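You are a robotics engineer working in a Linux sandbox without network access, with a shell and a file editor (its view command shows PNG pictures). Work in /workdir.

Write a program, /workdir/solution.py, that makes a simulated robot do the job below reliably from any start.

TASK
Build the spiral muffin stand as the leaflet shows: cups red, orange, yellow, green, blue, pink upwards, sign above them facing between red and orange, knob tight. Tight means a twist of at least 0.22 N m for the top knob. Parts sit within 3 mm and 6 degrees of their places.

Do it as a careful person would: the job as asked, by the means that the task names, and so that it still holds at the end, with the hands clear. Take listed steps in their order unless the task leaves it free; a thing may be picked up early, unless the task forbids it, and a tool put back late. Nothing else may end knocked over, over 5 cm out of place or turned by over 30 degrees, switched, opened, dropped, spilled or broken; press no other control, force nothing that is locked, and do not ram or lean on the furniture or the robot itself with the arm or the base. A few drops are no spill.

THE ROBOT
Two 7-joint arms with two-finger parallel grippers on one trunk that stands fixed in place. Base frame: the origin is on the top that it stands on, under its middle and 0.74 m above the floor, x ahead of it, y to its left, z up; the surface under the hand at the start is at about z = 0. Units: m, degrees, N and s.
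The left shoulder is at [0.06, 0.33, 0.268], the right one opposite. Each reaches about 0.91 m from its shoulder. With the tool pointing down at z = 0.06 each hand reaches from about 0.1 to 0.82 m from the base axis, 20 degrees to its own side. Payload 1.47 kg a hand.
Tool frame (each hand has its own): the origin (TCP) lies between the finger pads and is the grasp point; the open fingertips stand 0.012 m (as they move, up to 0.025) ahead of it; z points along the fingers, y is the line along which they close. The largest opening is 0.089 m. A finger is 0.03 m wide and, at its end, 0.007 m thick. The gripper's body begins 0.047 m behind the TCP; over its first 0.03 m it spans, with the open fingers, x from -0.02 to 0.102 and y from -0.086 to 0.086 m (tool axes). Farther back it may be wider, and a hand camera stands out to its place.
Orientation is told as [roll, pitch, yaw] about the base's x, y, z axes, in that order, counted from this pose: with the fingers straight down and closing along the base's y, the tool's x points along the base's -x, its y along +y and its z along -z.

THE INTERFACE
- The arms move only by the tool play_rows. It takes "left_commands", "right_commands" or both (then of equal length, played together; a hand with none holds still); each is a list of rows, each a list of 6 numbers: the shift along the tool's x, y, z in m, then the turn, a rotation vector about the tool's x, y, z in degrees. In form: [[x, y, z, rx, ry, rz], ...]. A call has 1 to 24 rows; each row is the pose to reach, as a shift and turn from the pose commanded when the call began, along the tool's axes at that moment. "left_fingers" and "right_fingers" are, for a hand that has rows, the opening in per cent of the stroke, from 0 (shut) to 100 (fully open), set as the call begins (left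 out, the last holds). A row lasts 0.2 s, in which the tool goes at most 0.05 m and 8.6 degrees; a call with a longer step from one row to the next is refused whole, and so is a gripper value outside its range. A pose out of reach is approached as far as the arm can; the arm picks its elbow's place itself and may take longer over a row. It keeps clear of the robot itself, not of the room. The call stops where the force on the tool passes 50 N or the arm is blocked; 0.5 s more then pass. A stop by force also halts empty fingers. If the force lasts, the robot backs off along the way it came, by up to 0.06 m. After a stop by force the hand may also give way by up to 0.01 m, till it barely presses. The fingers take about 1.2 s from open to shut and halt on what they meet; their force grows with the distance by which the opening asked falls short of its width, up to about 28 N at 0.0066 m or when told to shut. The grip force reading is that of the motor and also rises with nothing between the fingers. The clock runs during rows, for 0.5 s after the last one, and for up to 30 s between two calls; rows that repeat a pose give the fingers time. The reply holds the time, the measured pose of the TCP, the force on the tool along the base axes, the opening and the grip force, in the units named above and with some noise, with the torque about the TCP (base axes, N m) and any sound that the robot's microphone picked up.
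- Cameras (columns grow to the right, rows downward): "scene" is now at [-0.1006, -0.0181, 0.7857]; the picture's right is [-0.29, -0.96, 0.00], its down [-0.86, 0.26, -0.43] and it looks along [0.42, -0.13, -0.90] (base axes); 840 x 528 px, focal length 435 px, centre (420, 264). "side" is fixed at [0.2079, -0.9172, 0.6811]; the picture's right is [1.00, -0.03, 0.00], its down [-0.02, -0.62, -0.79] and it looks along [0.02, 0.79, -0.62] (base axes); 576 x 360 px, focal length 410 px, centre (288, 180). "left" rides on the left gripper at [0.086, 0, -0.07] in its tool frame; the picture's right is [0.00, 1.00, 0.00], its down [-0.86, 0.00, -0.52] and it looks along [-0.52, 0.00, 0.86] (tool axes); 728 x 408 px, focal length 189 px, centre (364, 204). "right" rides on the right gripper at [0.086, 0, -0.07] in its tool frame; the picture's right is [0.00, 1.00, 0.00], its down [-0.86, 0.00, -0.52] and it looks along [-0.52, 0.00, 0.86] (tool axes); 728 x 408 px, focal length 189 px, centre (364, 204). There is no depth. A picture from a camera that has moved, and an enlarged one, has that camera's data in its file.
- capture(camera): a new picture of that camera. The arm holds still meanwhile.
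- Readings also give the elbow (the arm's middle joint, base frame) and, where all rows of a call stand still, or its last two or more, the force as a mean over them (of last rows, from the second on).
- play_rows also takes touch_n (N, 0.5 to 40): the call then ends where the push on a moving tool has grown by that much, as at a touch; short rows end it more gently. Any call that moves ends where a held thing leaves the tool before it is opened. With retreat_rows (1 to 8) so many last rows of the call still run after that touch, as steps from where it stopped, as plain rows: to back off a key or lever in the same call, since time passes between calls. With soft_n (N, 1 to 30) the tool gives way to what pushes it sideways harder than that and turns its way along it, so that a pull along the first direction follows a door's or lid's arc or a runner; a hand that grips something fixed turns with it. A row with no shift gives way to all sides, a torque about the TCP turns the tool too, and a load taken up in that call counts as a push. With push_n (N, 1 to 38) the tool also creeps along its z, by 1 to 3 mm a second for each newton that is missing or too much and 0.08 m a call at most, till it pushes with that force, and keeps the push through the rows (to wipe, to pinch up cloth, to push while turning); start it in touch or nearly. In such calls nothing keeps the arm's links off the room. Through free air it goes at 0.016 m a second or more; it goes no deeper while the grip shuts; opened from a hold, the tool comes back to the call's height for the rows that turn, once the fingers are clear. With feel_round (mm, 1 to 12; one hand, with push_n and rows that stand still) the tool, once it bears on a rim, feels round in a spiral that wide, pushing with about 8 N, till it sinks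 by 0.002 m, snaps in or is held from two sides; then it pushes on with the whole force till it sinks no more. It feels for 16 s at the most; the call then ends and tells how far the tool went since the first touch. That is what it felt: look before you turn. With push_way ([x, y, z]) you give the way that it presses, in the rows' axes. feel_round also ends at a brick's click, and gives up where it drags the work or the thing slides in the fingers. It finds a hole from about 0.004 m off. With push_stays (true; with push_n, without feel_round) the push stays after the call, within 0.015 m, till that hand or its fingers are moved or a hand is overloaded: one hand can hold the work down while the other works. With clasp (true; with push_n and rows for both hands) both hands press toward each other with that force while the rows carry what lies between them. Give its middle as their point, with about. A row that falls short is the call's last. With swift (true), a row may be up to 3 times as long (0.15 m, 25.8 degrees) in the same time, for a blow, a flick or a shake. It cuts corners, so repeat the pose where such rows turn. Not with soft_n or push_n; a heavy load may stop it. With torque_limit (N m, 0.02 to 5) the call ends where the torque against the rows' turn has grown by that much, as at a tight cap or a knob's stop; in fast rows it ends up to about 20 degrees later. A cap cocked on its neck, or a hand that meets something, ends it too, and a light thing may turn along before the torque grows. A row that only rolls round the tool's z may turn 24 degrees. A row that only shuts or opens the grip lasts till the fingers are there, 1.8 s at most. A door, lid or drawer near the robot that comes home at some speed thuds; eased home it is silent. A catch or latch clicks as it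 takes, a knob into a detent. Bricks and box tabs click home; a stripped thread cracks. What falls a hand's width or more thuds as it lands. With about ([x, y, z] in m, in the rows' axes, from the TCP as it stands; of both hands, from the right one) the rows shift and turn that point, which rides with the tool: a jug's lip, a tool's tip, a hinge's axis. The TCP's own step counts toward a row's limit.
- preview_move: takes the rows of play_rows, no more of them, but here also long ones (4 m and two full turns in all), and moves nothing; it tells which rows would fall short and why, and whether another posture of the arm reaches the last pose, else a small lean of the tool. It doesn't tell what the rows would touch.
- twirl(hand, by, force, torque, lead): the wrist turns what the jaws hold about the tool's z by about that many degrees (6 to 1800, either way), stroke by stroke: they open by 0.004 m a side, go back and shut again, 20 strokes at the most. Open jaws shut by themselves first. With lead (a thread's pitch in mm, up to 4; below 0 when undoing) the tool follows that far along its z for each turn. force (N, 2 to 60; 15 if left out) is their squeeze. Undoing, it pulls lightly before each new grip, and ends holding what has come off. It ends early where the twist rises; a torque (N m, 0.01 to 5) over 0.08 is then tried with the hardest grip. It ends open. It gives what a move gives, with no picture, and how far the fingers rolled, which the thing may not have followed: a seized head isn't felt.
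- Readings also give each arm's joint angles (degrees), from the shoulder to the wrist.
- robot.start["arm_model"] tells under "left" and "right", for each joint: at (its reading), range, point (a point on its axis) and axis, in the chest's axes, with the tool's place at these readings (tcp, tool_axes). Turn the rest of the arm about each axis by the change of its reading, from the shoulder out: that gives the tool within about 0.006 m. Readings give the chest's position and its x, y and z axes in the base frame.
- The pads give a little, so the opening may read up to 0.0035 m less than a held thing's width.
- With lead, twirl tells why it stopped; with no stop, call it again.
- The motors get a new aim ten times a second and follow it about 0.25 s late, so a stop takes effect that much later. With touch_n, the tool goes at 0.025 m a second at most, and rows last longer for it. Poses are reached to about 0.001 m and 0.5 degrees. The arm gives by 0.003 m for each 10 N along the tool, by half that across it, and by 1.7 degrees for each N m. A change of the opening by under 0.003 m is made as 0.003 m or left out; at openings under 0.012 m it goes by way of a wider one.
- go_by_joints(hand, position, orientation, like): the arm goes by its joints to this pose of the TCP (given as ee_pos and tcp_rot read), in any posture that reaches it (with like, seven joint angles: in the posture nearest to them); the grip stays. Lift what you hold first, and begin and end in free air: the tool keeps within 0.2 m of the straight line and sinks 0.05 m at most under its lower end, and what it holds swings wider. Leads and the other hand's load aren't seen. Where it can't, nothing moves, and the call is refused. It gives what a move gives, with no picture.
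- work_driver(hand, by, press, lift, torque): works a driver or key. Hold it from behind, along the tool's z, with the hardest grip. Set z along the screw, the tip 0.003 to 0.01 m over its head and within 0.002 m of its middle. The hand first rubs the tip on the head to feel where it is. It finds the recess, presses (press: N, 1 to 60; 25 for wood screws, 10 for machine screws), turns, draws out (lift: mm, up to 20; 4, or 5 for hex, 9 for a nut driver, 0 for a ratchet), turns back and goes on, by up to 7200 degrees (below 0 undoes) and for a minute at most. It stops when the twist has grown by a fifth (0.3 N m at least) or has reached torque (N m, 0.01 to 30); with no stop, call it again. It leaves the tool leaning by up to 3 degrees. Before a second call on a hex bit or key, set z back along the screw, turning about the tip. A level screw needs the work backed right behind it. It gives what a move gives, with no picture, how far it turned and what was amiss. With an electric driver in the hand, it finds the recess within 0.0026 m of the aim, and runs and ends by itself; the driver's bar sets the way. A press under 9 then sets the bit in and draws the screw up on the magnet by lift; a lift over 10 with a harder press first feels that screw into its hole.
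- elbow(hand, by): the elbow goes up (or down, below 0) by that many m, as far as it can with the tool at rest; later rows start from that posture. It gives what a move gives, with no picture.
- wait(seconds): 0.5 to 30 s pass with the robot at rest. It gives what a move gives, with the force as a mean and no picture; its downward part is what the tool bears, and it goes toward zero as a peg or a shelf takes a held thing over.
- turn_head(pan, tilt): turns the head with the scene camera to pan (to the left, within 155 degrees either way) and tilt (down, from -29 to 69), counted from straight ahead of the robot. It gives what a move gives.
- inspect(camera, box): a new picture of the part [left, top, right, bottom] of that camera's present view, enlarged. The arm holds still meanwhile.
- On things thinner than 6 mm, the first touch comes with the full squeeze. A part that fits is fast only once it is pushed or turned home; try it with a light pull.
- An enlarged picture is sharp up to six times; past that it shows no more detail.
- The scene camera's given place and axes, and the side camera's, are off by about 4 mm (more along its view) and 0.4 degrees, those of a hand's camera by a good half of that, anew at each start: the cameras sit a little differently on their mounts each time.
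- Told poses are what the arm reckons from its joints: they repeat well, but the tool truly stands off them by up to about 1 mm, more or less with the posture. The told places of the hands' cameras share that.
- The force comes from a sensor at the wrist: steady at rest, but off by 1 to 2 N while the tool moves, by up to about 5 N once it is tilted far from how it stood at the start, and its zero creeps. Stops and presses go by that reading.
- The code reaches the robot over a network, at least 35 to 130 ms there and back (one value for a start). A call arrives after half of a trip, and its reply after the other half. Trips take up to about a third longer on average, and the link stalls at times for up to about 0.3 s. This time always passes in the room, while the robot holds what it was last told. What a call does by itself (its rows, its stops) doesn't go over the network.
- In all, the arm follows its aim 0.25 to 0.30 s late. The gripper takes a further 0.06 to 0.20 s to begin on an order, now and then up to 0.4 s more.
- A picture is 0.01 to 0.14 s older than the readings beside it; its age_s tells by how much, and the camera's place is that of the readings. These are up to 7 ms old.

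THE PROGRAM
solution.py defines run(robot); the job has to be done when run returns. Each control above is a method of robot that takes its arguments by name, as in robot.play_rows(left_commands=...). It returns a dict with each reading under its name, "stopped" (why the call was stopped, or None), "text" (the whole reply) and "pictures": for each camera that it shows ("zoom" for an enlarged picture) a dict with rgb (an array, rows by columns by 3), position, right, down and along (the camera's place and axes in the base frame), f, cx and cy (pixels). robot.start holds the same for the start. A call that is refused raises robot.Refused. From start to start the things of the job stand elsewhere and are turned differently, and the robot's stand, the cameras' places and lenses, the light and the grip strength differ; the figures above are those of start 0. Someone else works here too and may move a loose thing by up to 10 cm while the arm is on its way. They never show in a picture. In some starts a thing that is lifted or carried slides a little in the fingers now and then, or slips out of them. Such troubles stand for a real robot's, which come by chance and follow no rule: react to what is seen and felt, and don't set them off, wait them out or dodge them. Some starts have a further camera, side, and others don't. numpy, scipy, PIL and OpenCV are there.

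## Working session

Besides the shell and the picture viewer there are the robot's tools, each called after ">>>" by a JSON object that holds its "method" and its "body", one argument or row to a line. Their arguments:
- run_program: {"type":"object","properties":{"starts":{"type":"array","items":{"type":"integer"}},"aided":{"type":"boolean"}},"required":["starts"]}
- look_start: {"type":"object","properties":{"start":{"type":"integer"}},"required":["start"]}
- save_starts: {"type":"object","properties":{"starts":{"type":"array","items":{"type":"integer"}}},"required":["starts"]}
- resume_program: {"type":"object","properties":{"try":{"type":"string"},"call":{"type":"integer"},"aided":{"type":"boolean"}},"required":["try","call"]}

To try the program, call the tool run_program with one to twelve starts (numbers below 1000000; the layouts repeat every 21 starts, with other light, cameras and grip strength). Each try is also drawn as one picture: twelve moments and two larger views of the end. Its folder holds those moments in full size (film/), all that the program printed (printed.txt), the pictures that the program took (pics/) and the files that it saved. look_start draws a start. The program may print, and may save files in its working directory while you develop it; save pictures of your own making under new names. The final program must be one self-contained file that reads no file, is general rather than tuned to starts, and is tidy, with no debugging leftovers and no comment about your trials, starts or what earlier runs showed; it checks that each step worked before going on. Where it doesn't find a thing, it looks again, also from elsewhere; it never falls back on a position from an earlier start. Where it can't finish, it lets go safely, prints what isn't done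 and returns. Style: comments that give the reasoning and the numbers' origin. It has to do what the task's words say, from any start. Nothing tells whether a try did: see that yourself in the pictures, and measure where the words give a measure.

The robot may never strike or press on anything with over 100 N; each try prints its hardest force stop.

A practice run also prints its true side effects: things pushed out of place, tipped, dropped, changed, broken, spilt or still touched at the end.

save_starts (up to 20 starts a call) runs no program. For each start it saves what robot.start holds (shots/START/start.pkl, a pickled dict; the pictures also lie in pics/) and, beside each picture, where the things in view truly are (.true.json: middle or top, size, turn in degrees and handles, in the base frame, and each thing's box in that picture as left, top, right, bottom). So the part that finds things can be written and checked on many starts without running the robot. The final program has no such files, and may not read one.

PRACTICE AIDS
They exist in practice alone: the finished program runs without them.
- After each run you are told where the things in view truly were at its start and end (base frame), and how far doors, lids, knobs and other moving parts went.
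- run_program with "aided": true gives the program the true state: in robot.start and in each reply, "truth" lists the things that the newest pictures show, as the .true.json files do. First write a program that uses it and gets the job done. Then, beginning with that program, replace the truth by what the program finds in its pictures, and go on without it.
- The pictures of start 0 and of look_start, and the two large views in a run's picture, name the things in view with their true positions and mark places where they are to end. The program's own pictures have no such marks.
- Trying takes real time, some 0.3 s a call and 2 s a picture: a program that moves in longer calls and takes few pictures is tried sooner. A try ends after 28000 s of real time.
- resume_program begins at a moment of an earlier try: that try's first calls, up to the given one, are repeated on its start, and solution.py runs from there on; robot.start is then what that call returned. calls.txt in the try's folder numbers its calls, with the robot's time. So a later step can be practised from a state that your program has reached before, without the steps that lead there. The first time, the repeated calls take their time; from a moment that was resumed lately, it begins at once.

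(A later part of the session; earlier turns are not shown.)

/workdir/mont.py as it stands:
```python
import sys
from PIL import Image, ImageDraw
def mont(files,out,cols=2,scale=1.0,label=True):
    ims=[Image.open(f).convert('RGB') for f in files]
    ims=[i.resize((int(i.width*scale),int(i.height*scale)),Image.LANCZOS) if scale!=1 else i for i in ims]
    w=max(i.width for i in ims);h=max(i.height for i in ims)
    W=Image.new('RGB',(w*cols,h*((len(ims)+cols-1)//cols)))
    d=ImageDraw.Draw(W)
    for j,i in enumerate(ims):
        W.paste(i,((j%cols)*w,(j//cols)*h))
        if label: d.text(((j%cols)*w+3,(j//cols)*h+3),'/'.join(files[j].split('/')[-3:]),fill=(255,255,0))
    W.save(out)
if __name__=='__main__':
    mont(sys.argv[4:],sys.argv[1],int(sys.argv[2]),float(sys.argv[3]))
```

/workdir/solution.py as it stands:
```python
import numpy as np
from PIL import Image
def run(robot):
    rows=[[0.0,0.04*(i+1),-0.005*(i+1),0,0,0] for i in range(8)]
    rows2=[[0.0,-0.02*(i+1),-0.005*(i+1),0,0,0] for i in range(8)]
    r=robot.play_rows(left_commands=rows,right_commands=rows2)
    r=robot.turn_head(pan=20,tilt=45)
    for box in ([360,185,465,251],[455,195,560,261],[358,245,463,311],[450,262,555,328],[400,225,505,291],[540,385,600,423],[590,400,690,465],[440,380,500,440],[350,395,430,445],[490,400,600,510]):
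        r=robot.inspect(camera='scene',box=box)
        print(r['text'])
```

View /tmp/a.png

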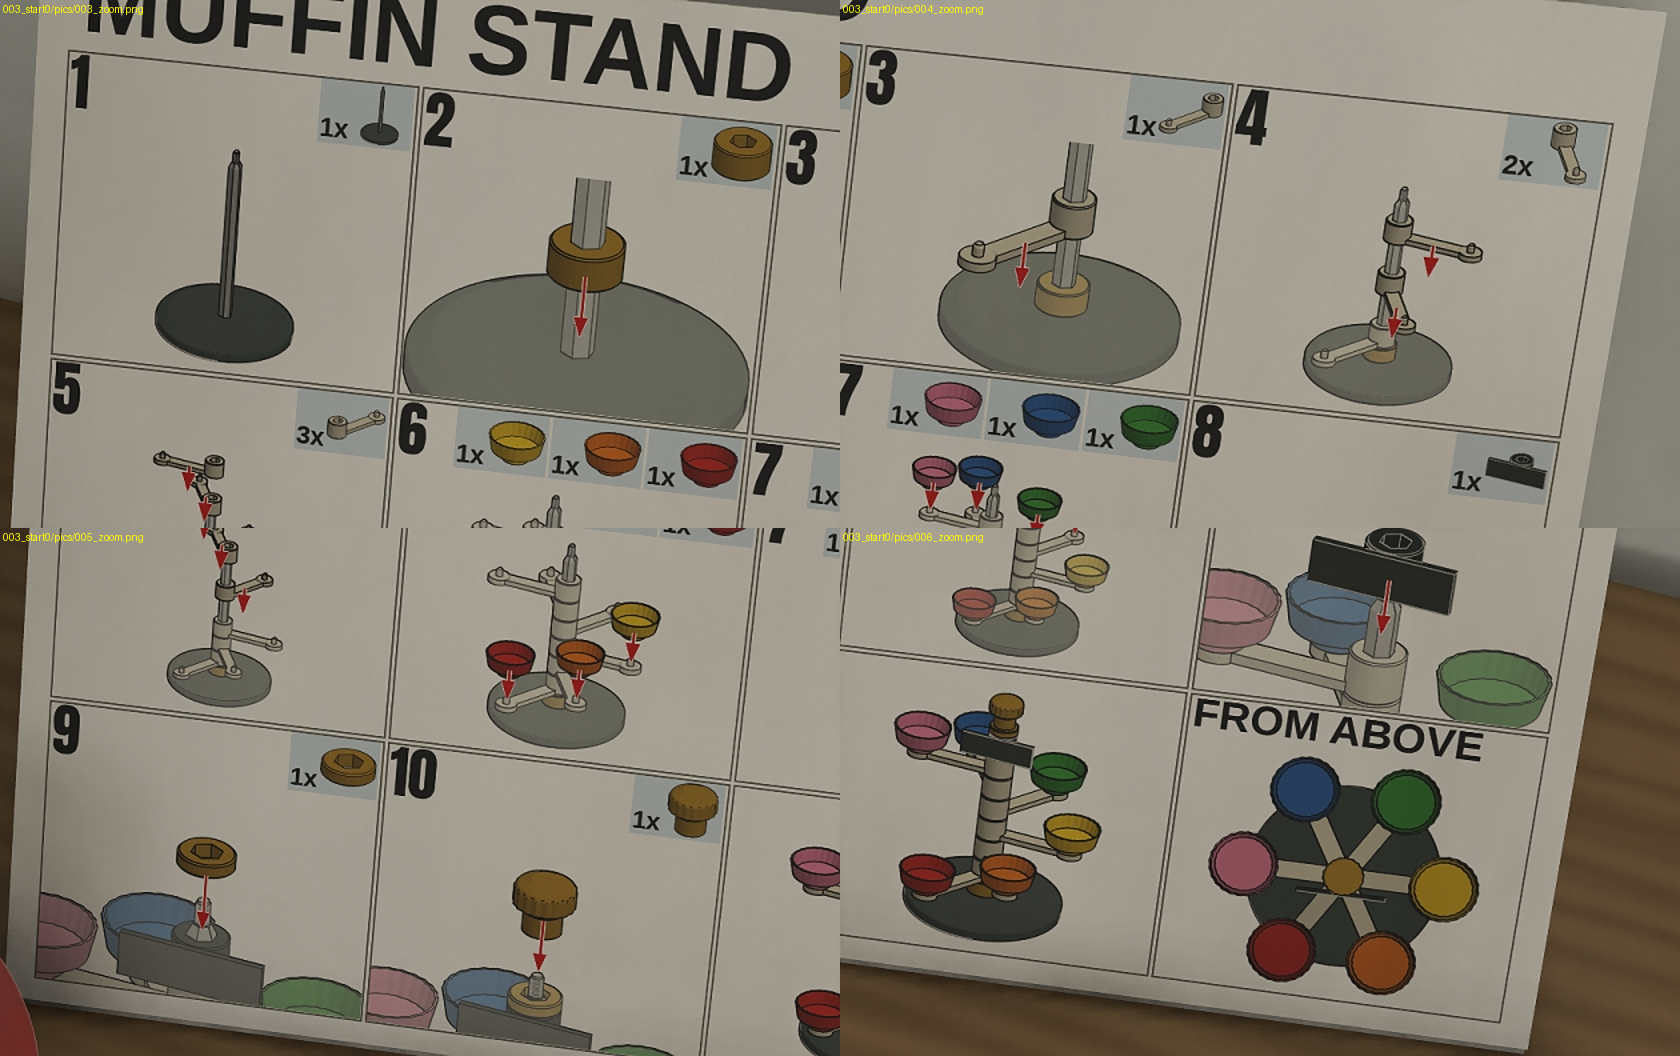

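View /tmp/b.png

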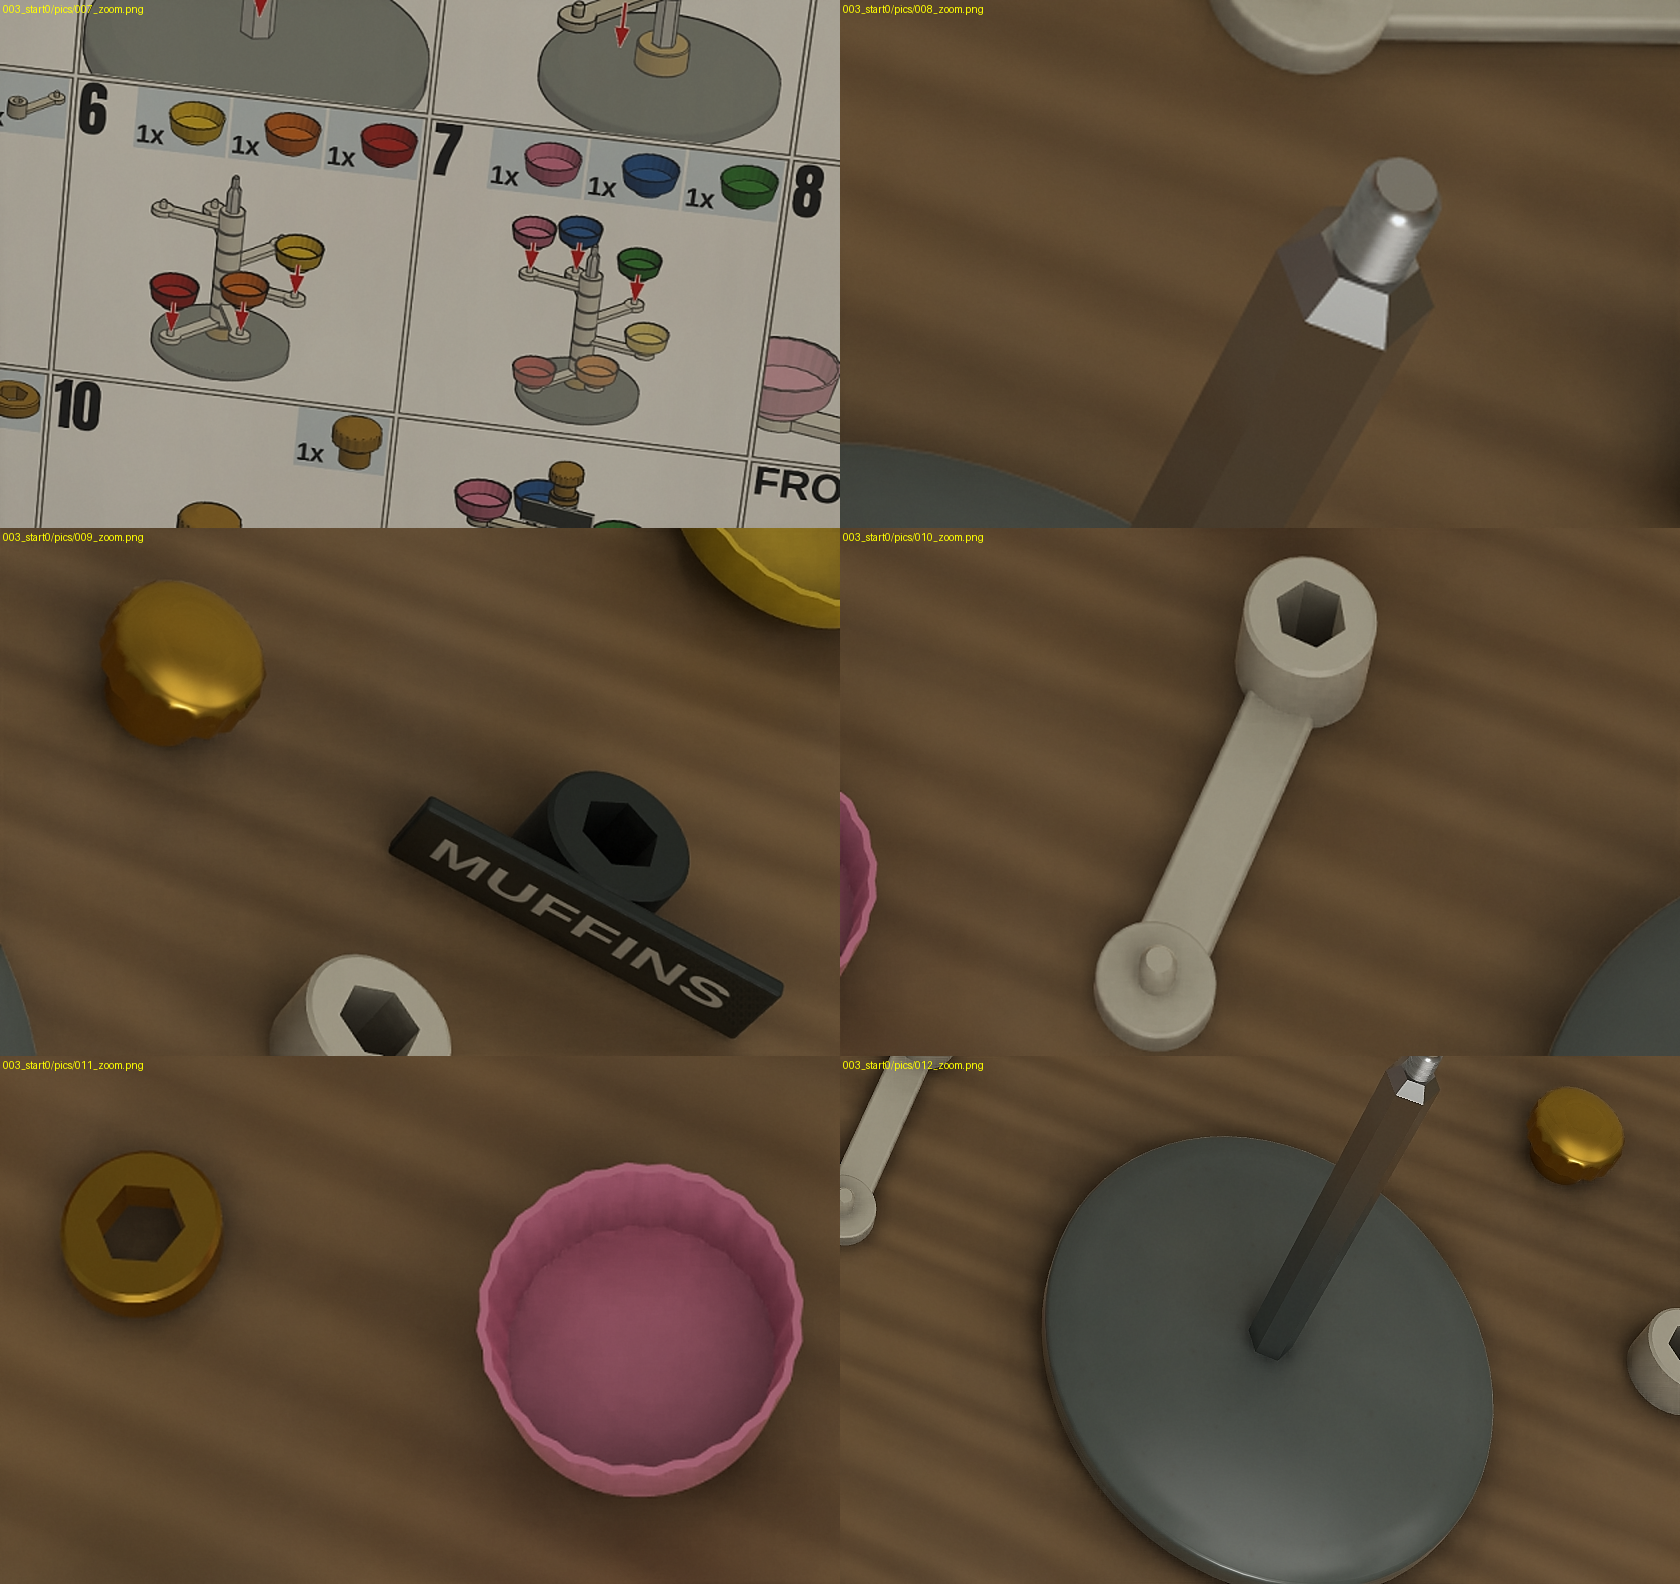

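```bash
cd /workdir; python3 - <<'E'
import json,pickle,numpy as np,glob,cv2
W=np.full((5*330,4*420,3),255,np.uint8)
for s in range(20):
    th={}
    for f in glob.glob(f'shots/{s}/pics/*.true.json'):
        for t in json.load(open(f))['things']:
            th[(t['name'],tuple(t['centre']))]=t
    d=pickle.load(open(f'shots/{s}/start.pkl','rb'))
    foot=[t for t in th.values() if t['name']=='stand foot'][0]
    print(s,len(th),foot['centre'],foot['yaw'],foot['size'],list(d['pictures']),round(d['pictures']['scene']['f']),round(d['pictures']['left']['f']),d['pictures']['scene']['position'],d['head pan, tilt'],d['arm_model']['left']['point'][0],d['chest position'], set(t['name'] for t in th.values())-{'stand foot','stand arm','thick collar','thin collar','name sign'}-{c+' muffin cup' for c in 'red orange yellow green blue pink'.split()})
    ox,oy=(s%4)*420,(s//4)*330
    P=lambda x,y:(int(ox+210-y*360),int(oy+270-x*360))
    cv2.putText(W,str(s),(ox+5,oy+20),0,0.7,(0,0,0),2)
    for y in(.33,-.33): cv2.circle(W,P(.06,y),int(.063*360),(150,150,150),1)
    cv2.circle(W,P(0,0),int(.05*360),(150,150,150),1)
    col={'red':(0,0,255),'orange':(0,128,255),'yellow':(0,220,220),'green':(0,160,0),'blue':(255,0,0),'pink':(200,120,255),'thick':(0,80,120),'thin':(0,140,180),'stand':(80,80,80),'name':(0,0,0)}
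    for t in th.values():
        x,y,_=t['centre'];a=np.radians(t['yaw']);c=col.get(t['name'].split()[0],(0,0,0))
        if t['name'] in('stand arm','name sign'):
            L=t['size'][0]/2
            cv2.line(W,P(x-L*np.cos(a),y-L*np.sin(a)),P(x+L*np.cos(a),y+L*np.sin(a)),c,3 if t['name']=='stand arm' else 7)
            if t['name']=='stand arm':cv2.circle(W,P(x-.0415*np.cos(a),y-.0415*np.sin(a)),5,c,-1)
        else: cv2.circle(W,P(x,y),int(t['size'][0]*180),c,-1)
cv2.imwrite('/tmp/a.png',W)
E
```

```text
0 16 [0.276, -0.091, 0.122] -3.0 [0.164, 0.164, 0.243] ['scene', 'right', 'left', 'side'] 435 189 [-0.1006 -0.0181  0.7857] [-17.0, 64.3] [0.06, 0.33, 0.0] [-0.0001, 0.0001, 0.2679] set()
1 16 [0.207, 0.255, 0.122] -89.0 [0.164, 0.164, 0.243] ['scene', 'right', 'left', 'side'] 401 189 [-0.104   0.0243  0.7848] [23.4, 65.1] [0.06, 0.33, 0.0] [0.0, 0.0001, 0.2678] set()
2 16 [0.267, -0.195, 0.122] -94.0 [0.164, 0.164, 0.243] ['scene', 'right', 'left', 'side'] 344 189 [-0.1008 -0.0314  0.7902] [-28.0, 60.2] [0.06, 0.33, 0.0] [-0.0, -0.0, 0.2681] set()
3 16 [0.325, 0.221, 0.122] 5.0 [0.164, 0.164, 0.243] ['scene', 'right', 'left', 'side'] 360 189 [-0.0991  0.0216  0.7879] [19.5, 62.2] [0.06, 0.33, 0.0] [-0.0003, -0.0, 0.268] set()
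4 16 [0.287, 0.136, 0.122] -88.0 [0.164, 0.164, 0.243] ['scene', 'right', 'left', 'side'] 415 189 [-0.0979  0.0061  0.7858] [5.6, 64.1] [0.06, 0.33, 0.0] [-0.0001, -0.0001, 0.268] set()
5 16 [0.261, -0.014, 0.122] -93.0 [0.164, 0.164, 0.243] ['scene', 'right', 'left', 'side'] 391 189 [-0.0993  0.0049  0.7845] [4.7, 65.3] [0.06, 0.33, 0.0] [-0.0, -0.0, 0.2679] set()
6 16 [0.229, 0.098, 0.122] 175.0 [0.164, 0.164, 0.243] ['scene', 'right', 'left', 'side'] 375 189 [-0.1007  0.013   0.7845] [12.3, 65.4] [0.06, 0.33, 0.0] [-0.0, -0.0001, 0.2681] set()
7 16 [0.29, 0.2, 0.122] -90.0 [0.164, 0.164, 0.243] ['scene', 'right', 'left', 'side'] 324 189 [-0.1026  0.025   0.786 ] [23.5, 63.9] [0.06, 0.33, 0.0] [-0.0001, 0.0001, 0.2681] set()
8 16 [0.29, -0.1, 0.122] -90.0 [0.164, 0.164, 0.243] ['scene', 'right', 'left', 'side'] 386 189 [-0.1024 -0.0162  0.7837] [-15.7, 66.1] [0.06, 0.33, 0.0] [0.0002, -0.0001, 0.2678] set()
9 16 [0.285, -0.198, 0.122] -92.0 [0.164, 0.164, 0.243] ['scene', 'right', 'left', 'side'] 391 189 [-0.1054 -0.0244  0.7837] [-24.1, 66.1] [0.06, 0.33, 0.0] [-0.0, 0.0001, 0.2682] set()
10 16 [0.259, 0.234, 0.122] -88.0 [0.164, 0.164, 0.243] ['scene', 'right', 'left', 'side'] 380 189 [-0.0992  0.0228  0.7882] [20.5, 62.0] [0.06, 0.33, 0.0] [-0.0001, -0.0001, 0.268] set()
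11 16 [0.303, -0.075, 0.122] -90.0 [0.164, 0.164, 0.243] ['scene', 'right', 'left', 'side'] 426 189 [-0.1028 -0.0178  0.7838] [-17.3, 66.0] [0.06, 0.33, 0.0] [0.0002, -0.0001, 0.2681] set()
12 16 [0.146, 0.014, 0.122] 90.0 [0.164, 0.164, 0.243] ['scene', 'right', 'left', 'side'] 325 189 [-0.1022 -0.0121  0.7832] [-11.9, 66.6] [0.06, 0.33, 0.0] [0.0001, -0.0, 0.2682] set()
13 16 [0.285, -0.043, 0.122] -83.0 [0.164, 0.164, 0.243] ['scene', 'right', 'left', 'side'] 429 189 [-0.0997 -0.0031  0.7842] [-3.0, 65.7] [0.06, 0.33, 0.0] [0.0001, -0.0, 0.268] set()
14 16 [0.289, -0.201, 0.122] -90.0 [0.164, 0.164, 0.243] ['scene', 'right', 'left', 'side'] 415 189 [-0.1026 -0.0298  0.788 ] [-27.4, 62.2] [0.06, 0.33, 0.0] [0.0, -0.0001, 0.2679] set()
15 16 [0.29, 0.1, 0.122] -90.0 [0.164, 0.164, 0.243] ['scene', 'right', 'left', 'side'] 371 189 [-0.0965  0.0173  0.7889] [15.2, 61.3] [0.06, 0.33, 0.0] [-0.0, -0.0001, 0.2679] set()
16 16 [0.24, -0.221, 0.122] 87.0 [0.164, 0.164, 0.243] ['scene', 'right', 'left', 'side'] 340 189 [-0.1084 -0.0312  0.7841] [-31.2, 65.7] [0.06, 0.33, 0.0] [0.0, 0.0, 0.2681] set()
17 16 [0.29, -0.05, 0.122] -90.0 [0.164, 0.164, 0.243] ['scene', 'right', 'left', 'side'] 396 189 [-0.0975 -0.0071  0.7864] [-6.6, 63.6] [0.06, 0.33, 0.0] [0.0001, -0.0002, 0.2681] set()
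18 16 [0.29, 0.0, 0.122] -90.0 [0.164, 0.164, 0.243] ['scene', 'right', 'left', 'side'] 339 189 [-0.0968  0.0014  0.7867] [1.2, 63.4] [0.06, 0.33, 0.0] [-0.0, -0.0001, 0.2681] set()
19 16 [0.268, -0.116, 0.122] -81.0 [0.164, 0.164, 0.243] ['scene', 'right', 'left', 'side'] 376 189 [-0.0997 -0.0171  0.7861] [-15.8, 63.8] [0.06, 0.33, 0.0] [0.0, -0.0, 0.2679] set()
```

View /tmp/a.png

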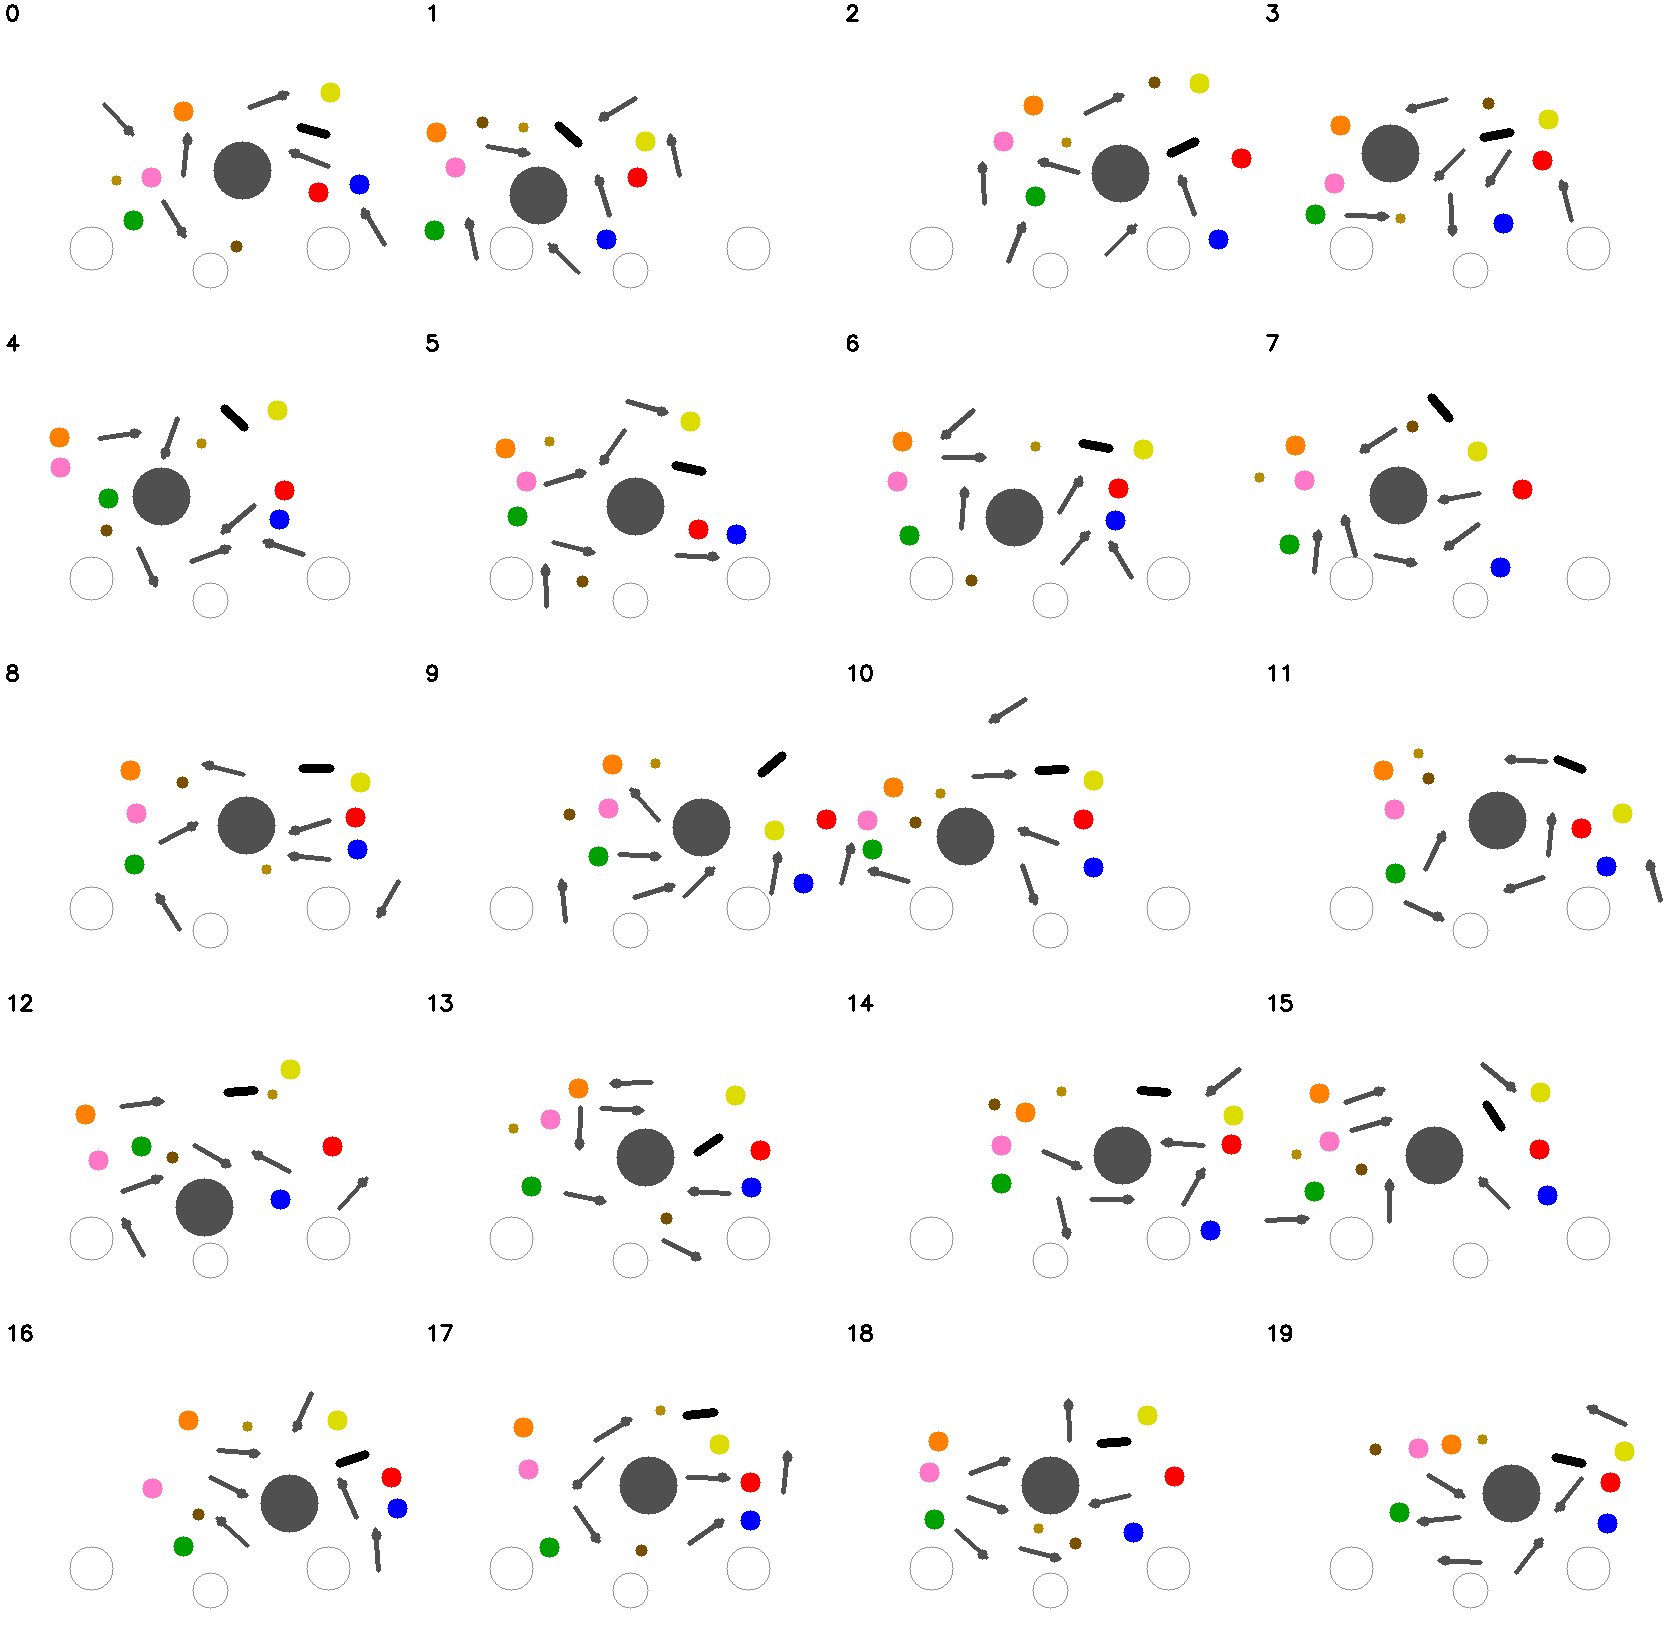

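```bash
mkdir -p /workdir/dev; cd /workdir; cat > dev/lib0.py <<'E'
import numpy as np, pickle, time
from scipy.spatial.transform import Rotation as Rot
R0=np.diag([-1.,1,-1])
def rpy2R(r): return Rot.from_euler('xyz',r,degrees=True).as_matrix()@R0
def R2rpy(R): return Rot.from_matrix(R@R0).as_euler('xyz',degrees=True)
def Rz(a): return Rot.from_euler('z',a,degrees=True).as_matrix()
def Ry(a): return Rot.from_euler('y',a,degrees=True).as_matrix()
def toolR(yaw,tilt=0): return Rz(yaw)@Ry(tilt)@R0
class Bot:
    def __init__(s,robot):
        s.r=robot; s.last=robot.start; s.cmd={}
        for h in('left','right'): s.sync(h)
        s.shots=[]
    def pose(s,h): return np.array(s.last[h+'_ee_pos']),rpy2R(s.last[h+'_tcp_rot'])
    def sync(s,h): s.cmd[h]=s.pose(h)
    def show(s,h,tag=''):
        r=s.last
        print(tag,'t',r['time'],'p',r[h+'_ee_pos'],'rot',r[h+'_tcp_rot'],'F',r[h+'_wrist_force'],'T',r[h+'_wrist_torque'],'w',r[h+'_width'],'g',r[h+'_grasp_force'],'stop',r['stopped'],[l for l in r['text'].split('\n') if not l.startswith(('left','right','time','chest','head'))])
    def rows(s,h,p,R,step=0.045,turn=8,n=None):
        p0,Ra=s.cmd[h]
        d=Ra.T@(np.array(p)-p0); rv=Rot.from_matrix(Ra.T@R).as_rotvec(degrees=True)
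        n=n or int(max(1,np.ceil(np.linalg.norm(d)/step),np.ceil(np.linalg.norm(rv)/turn)))
        return [[float(v) for v in np.r_[d,rv]*(i+1)/n] for i in range(n)]
    def move(s,h,p,R=None,step=0.045,turn=8,fingers=None,hold=0,**kw):
        p=np.array(p,float)
        if R is None:R=s.cmd[h][1]
        rows=s.rows(h,p,R,step,turn)
        if len(rows)+hold>24:
            p0,Ra=s.cmd[h];m=np.array(rows[len(rows)//2-1])
            r=s.move(h,p0+Ra@m[:3],Ra@Rot.from_rotvec(m[3:],degrees=True).as_matrix(),step,turn,fingers,**kw)
            if r['stopped']: return r
            return s.move(h,p,R,step,turn,None,hold,**kw)
        a={h+'_commands':rows+[rows[-1]]*hold}
        if fingers is not None:a[h+'_fingers']=fingers
        s.last=s.r.play_rows(**a,**kw)
        s.cmd[h]=(p,R)
        if s.last['stopped'] or 'push_n' in kw or 'soft_n' in kw: s.sync(h)
        return s.last
    def grip(s,h,w):
        s.last=s.r.play_rows(**{h+'_commands':[[0]*6],h+'_fingers':float(w/0.0887*100)}); return s.last
    def joints(s,h,p,R,like=None):
        kw={} if like is None else dict(like=[float(x) for x in like])
        s.last=s.r.go_by_joints(hand=h,position=[float(x) for x in p],orientation=[float(x) for x in R2rpy(R)],**kw); s.sync(h); return s.last
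    def look(s,cam,pt=None,rad=0.05,tag=''):
        if pt is None:
            r=s.r.capture(camera=cam); pic=r['pictures'][cam]; s.base=getattr(s,'base',{}); s.base[cam]=pic
        else:
            c=s.camnow(cam); d=np.array(pt)-c['position']; z=d@c['along']
            u=c['cx']+c['f']*(d@c['right'])/z; v=c['cy']+c['f']*(d@c['down'])/z
            H,W=c['rgb'].shape[:2]; hh=max(rad*c['f']/z,H/12); ww=hh*W/H
            hh=min(hh,H/2);ww=min(ww,W/2)
            u=np.clip(u,ww,W-ww);v=np.clip(v,hh,H-hh)
            r=s.r.inspect(camera=cam,box=[int(u-ww),int(v-hh),int(u+ww),int(v+hh)]); pic=r['pictures']['zoom']
        s.shots.append(dict(tag=tag,cam=cam,pic=pic,state={k:v for k,v in s.last.items() if k not in('pictures',)},truth=r.get('truth')))
        return pic
    def camnow(s,cam):
        if cam in('left','right'):
            p,R=s.pose(cam); c=dict(s.r.start['pictures'].get(cam) or dict(f=189.2,cx=364,cy=204,rgb=np.zeros((408,728,3))))
            c['position']=p+R@[.086,0,-.07]; c['right']=R@[0,1,0]; c['down']=R@[-.8564,0,-.5163]; c['along']=R@[-.5163,0,.8564]
            return c
        return getattr(s,'base',{}).get(cam) or s.r.start['pictures'][cam]
    def save(s,name='shots.pkl'): pickle.dump(s.shots,open(name,'wb'))
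def thing(r,name,k=0): return [t for t in r['truth'] if t['name']==name][k]
E
cat > dev/e1.py <<'E'
def run(robot):
    b=Bot(robot)
    print(b.cmd)
    b.move('left',[0.35,0.42,0.39])
    # gripper seen from the head
    b.last=robot.turn_head(pan=0,tilt=55)
    b.look('scene')
    h='right'
    for yaw,tilt,w in((90,0,.0887),(90,0,0.016)):
        b.move(h,[0.35,-0.18,0.36],toolR(yaw,tilt),fingers=w/0.0887*100,hold=5); b.show(h)
        b.look('side',[0.35,-0.18,0.45],0.15,'gripper')
    b.move(h,[0.35,-0.18,0.30],toolR(0,0),fingers=100,hold=5); b.show(h)
    b.look('side',[0.35,-0.18,0.39],0.13,'gripper')
    b.look('side')
    b.look('right')
    b.grip(h,0.016); b.show(h)
    b.look('right')
    b.grip(h,0.03); b.show(h)
    b.look('right')
    b.grip(h,0.0887)
    # preview texts
    for p in ([0.065,-0.074,0.02],[0.15,-0.3,0.03],[1.2,-0.3,0.03]):
        r=robot.preview_move(right_commands=b.rows(h,p,toolR(0),n=4)); print(r['text']); print({k:v for k,v in r.items() if k not in('text','pictures','truth')})
    b.save()
E
cat dev/lib0.py dev/e1.py > solution.py
```

```text
(no output)
```

>>> {"method": "run_program", "body": {
  "starts": [0],
  "aided": true
}}

```text
start 0: the program ran to its end; ended at 21 s after 19 calls; force stops 0; side effects: none; picture: runs/004_start0/film.png
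truly, at the start (base frame, m): stand foot middle [0.276, -0.091, 0.122], turned -3.0 degrees; thick collar middle [0.065, -0.074, 0.009], turned -3.0 degrees; stand arm middle [0.418, 0.254, 0.013], turned 44.0 degrees; red muffin cup middle [0.216, -0.301, 0.014], turned -96.0 degrees; stand arm middle [0.141, 0.1, 0.013], turned 32.0 degrees; orange muffin cup middle [0.439, 0.074, 0.014], turned -65.0 degrees; stand arm middle [0.319, 0.068, 0.013], turned 173.0 degrees; yellow muffin cup middle [0.492, -0.334, 0.014], turned -85.0 degrees; stand arm middle [0.12, -0.455, 0.013], turned -148.0 degrees; green muffin cup middle [0.138, 0.212, 0.014], turned -113.0 degrees; stand arm middle [0.471, -0.162, 0.013], turned 110.0 degrees; blue muffin cup middle [0.238, -0.415, 0.014], turned -82.0 degrees; stand arm middle [0.309, -0.276, 0.013], turned -111.0 degrees; pink muffin cup middle [0.257, 0.162, 0.014], turned -94.0 degrees; name sign middle [0.386, -0.287, 0.013], turned -104.0 degrees; thin collar middle [0.25, 0.259, 0.004], turned 16.0 degrees
truly, at the end (base frame, m): stand foot middle [0.276, -0.091, 0.122], turned -3.0 degrees; thick collar middle [0.065, -0.074, 0.009], turned -3.0 degrees; stand arm middle [0.418, 0.254, 0.013], turned 44.0 degrees; red muffin cup middle [0.216, -0.301, 0.014], turned -96.0 degrees; stand arm middle [0.141, 0.1, 0.013], turned 32.0 degrees; orange muffin cup middle [0.439, 0.074, 0.014], turned -65.0 degrees; stand arm middle [0.319, 0.068, 0.013], turned 173.0 degrees; yellow muffin cup middle [0.492, -0.334, 0.014], turned -85.0 degrees; stand arm middle [0.12, -0.455, 0.013], turned -148.0 degrees; green muffin cup middle [0.138, 0.212, 0.014], turned -113.0 degrees; stand arm middle [0.471, -0.162, 0.013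], turned 110.0 degrees; blue muffin cup middle [0.238, -0.415, 0.014], turned -82.0 degrees; stand arm middle [0.309, -0.276, 0.013], turned -111.0 degrees; pink muffin cup middle [0.257, 0.162, 0.014], turned -94.0 degrees; name sign middle [0.386, -0.287, 0.013], turned -104.0 degrees; thin collar middle [0.25, 0.259, 0.004], turned 16.0 degrees
{'left': (array([0.3814, 0.0883, 0.3538]), array([[-1.,  0.,  0.],
       [ 0.,  1.,  0.],
       [ 0.,  0., -1.]])), 'right': (array([ 0.3466, -0.1817,  0.3592]), array([[-1.,  0.,  0.],
       [ 0.,  1.,  0.],
       [ 0.,  0., -1.]]))}
 t 7.7 p [0.3498, -0.1798, 0.36] rot [0.1, 0.2, 89.8] F [0.0, -0.2, -0.3] T [0.04, -0.01, -0.01] w 0.0887 g 0.1 stop None []
 t 10.6 p [0.3498, -0.1798, 0.36] rot [0.0, 0.1, 90.2] F [0.2, -0.1, -0.2] T [0.02, 0.02, 0.0] w 0.0163 g 0.1 stop None []
 t 14.8 p [0.35, -0.1799, 0.2997] rot [-0.2, 0.1, -0.1] F [0.3, -0.4, -0.1] T [0.06, 0.05, 0.0] w 0.0884 g 0.0 stop None []
 t 16.9 p [0.35, -0.1799, 0.2996] rot [-0.2, 0.1, -0.1] F [0.2, -0.5, 0.0] T [0.07, 0.03, 0.0] w 0.016 g 0.0 stop None []
 t 18.3 p [0.35, -0.1799, 0.2996] rot [-0.2, 0.1, -0.1] F [0.3, -0.5, -0.1] T [0.07, 0.05, 0.0] w 0.0299 g 0.1 stop None []
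every row is in reach
{'stopped': None, 'every row is in reach': ''}
right hand would fall short: row 3, 4 (row 3: the arm would meet the robot's body; short by 0.021 m and 0.0 degrees; no clear posture reaches the last pose from here)
{'stopped': None, 'right hand would fall short': "row 3, 4 (row 3: the arm would meet the robot's body; short by 0.021 m and 0.0 degrees; no clear posture reaches the last pose from here)"}
right hand would fall short: row 2, 3, 4 (row 2: joint 1 at its end (1 is at the shoulder); short by 0.013 m and 0.0 degrees; no clear posture reaches the last pose from here)
{'stopped': None, 'right hand would fall short': 'row 2, 3, 4 (row 2: joint 1 at its end (1 is at the shoulder); short by 0.013 m and 0.0 degrees; no clear posture reaches the last pose from here)'}
```

```bash
cd /workdir; ls runs/004_start0 runs/004_start0/pics | tr '\n' ' '; python3 mont.py /tmp/a.png 2 1.3 $(ls runs/004_start0/pics/*.png | grep -v '000_' | tail -7 | head -6)
```

```text
runs/004_start0: calls.txt film film.png pics printed.txt shots.pkl solution.py  runs/004_start0/pics: 000_left.json 000_left.png 000_right.json 000_right.png 000_scene.json 000_scene.png 000_side.json 000_side.png 003_scene.json 003_scene.png 005_zoom.json 005_zoom.png 008_zoom.json 008_zoom.png 010_zoom.json 010_zoom.png 011_side.json 011_side.png 012_right.json 012_right.png 015_right.json 015_right.png 017_right.json 017_right.png 
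```

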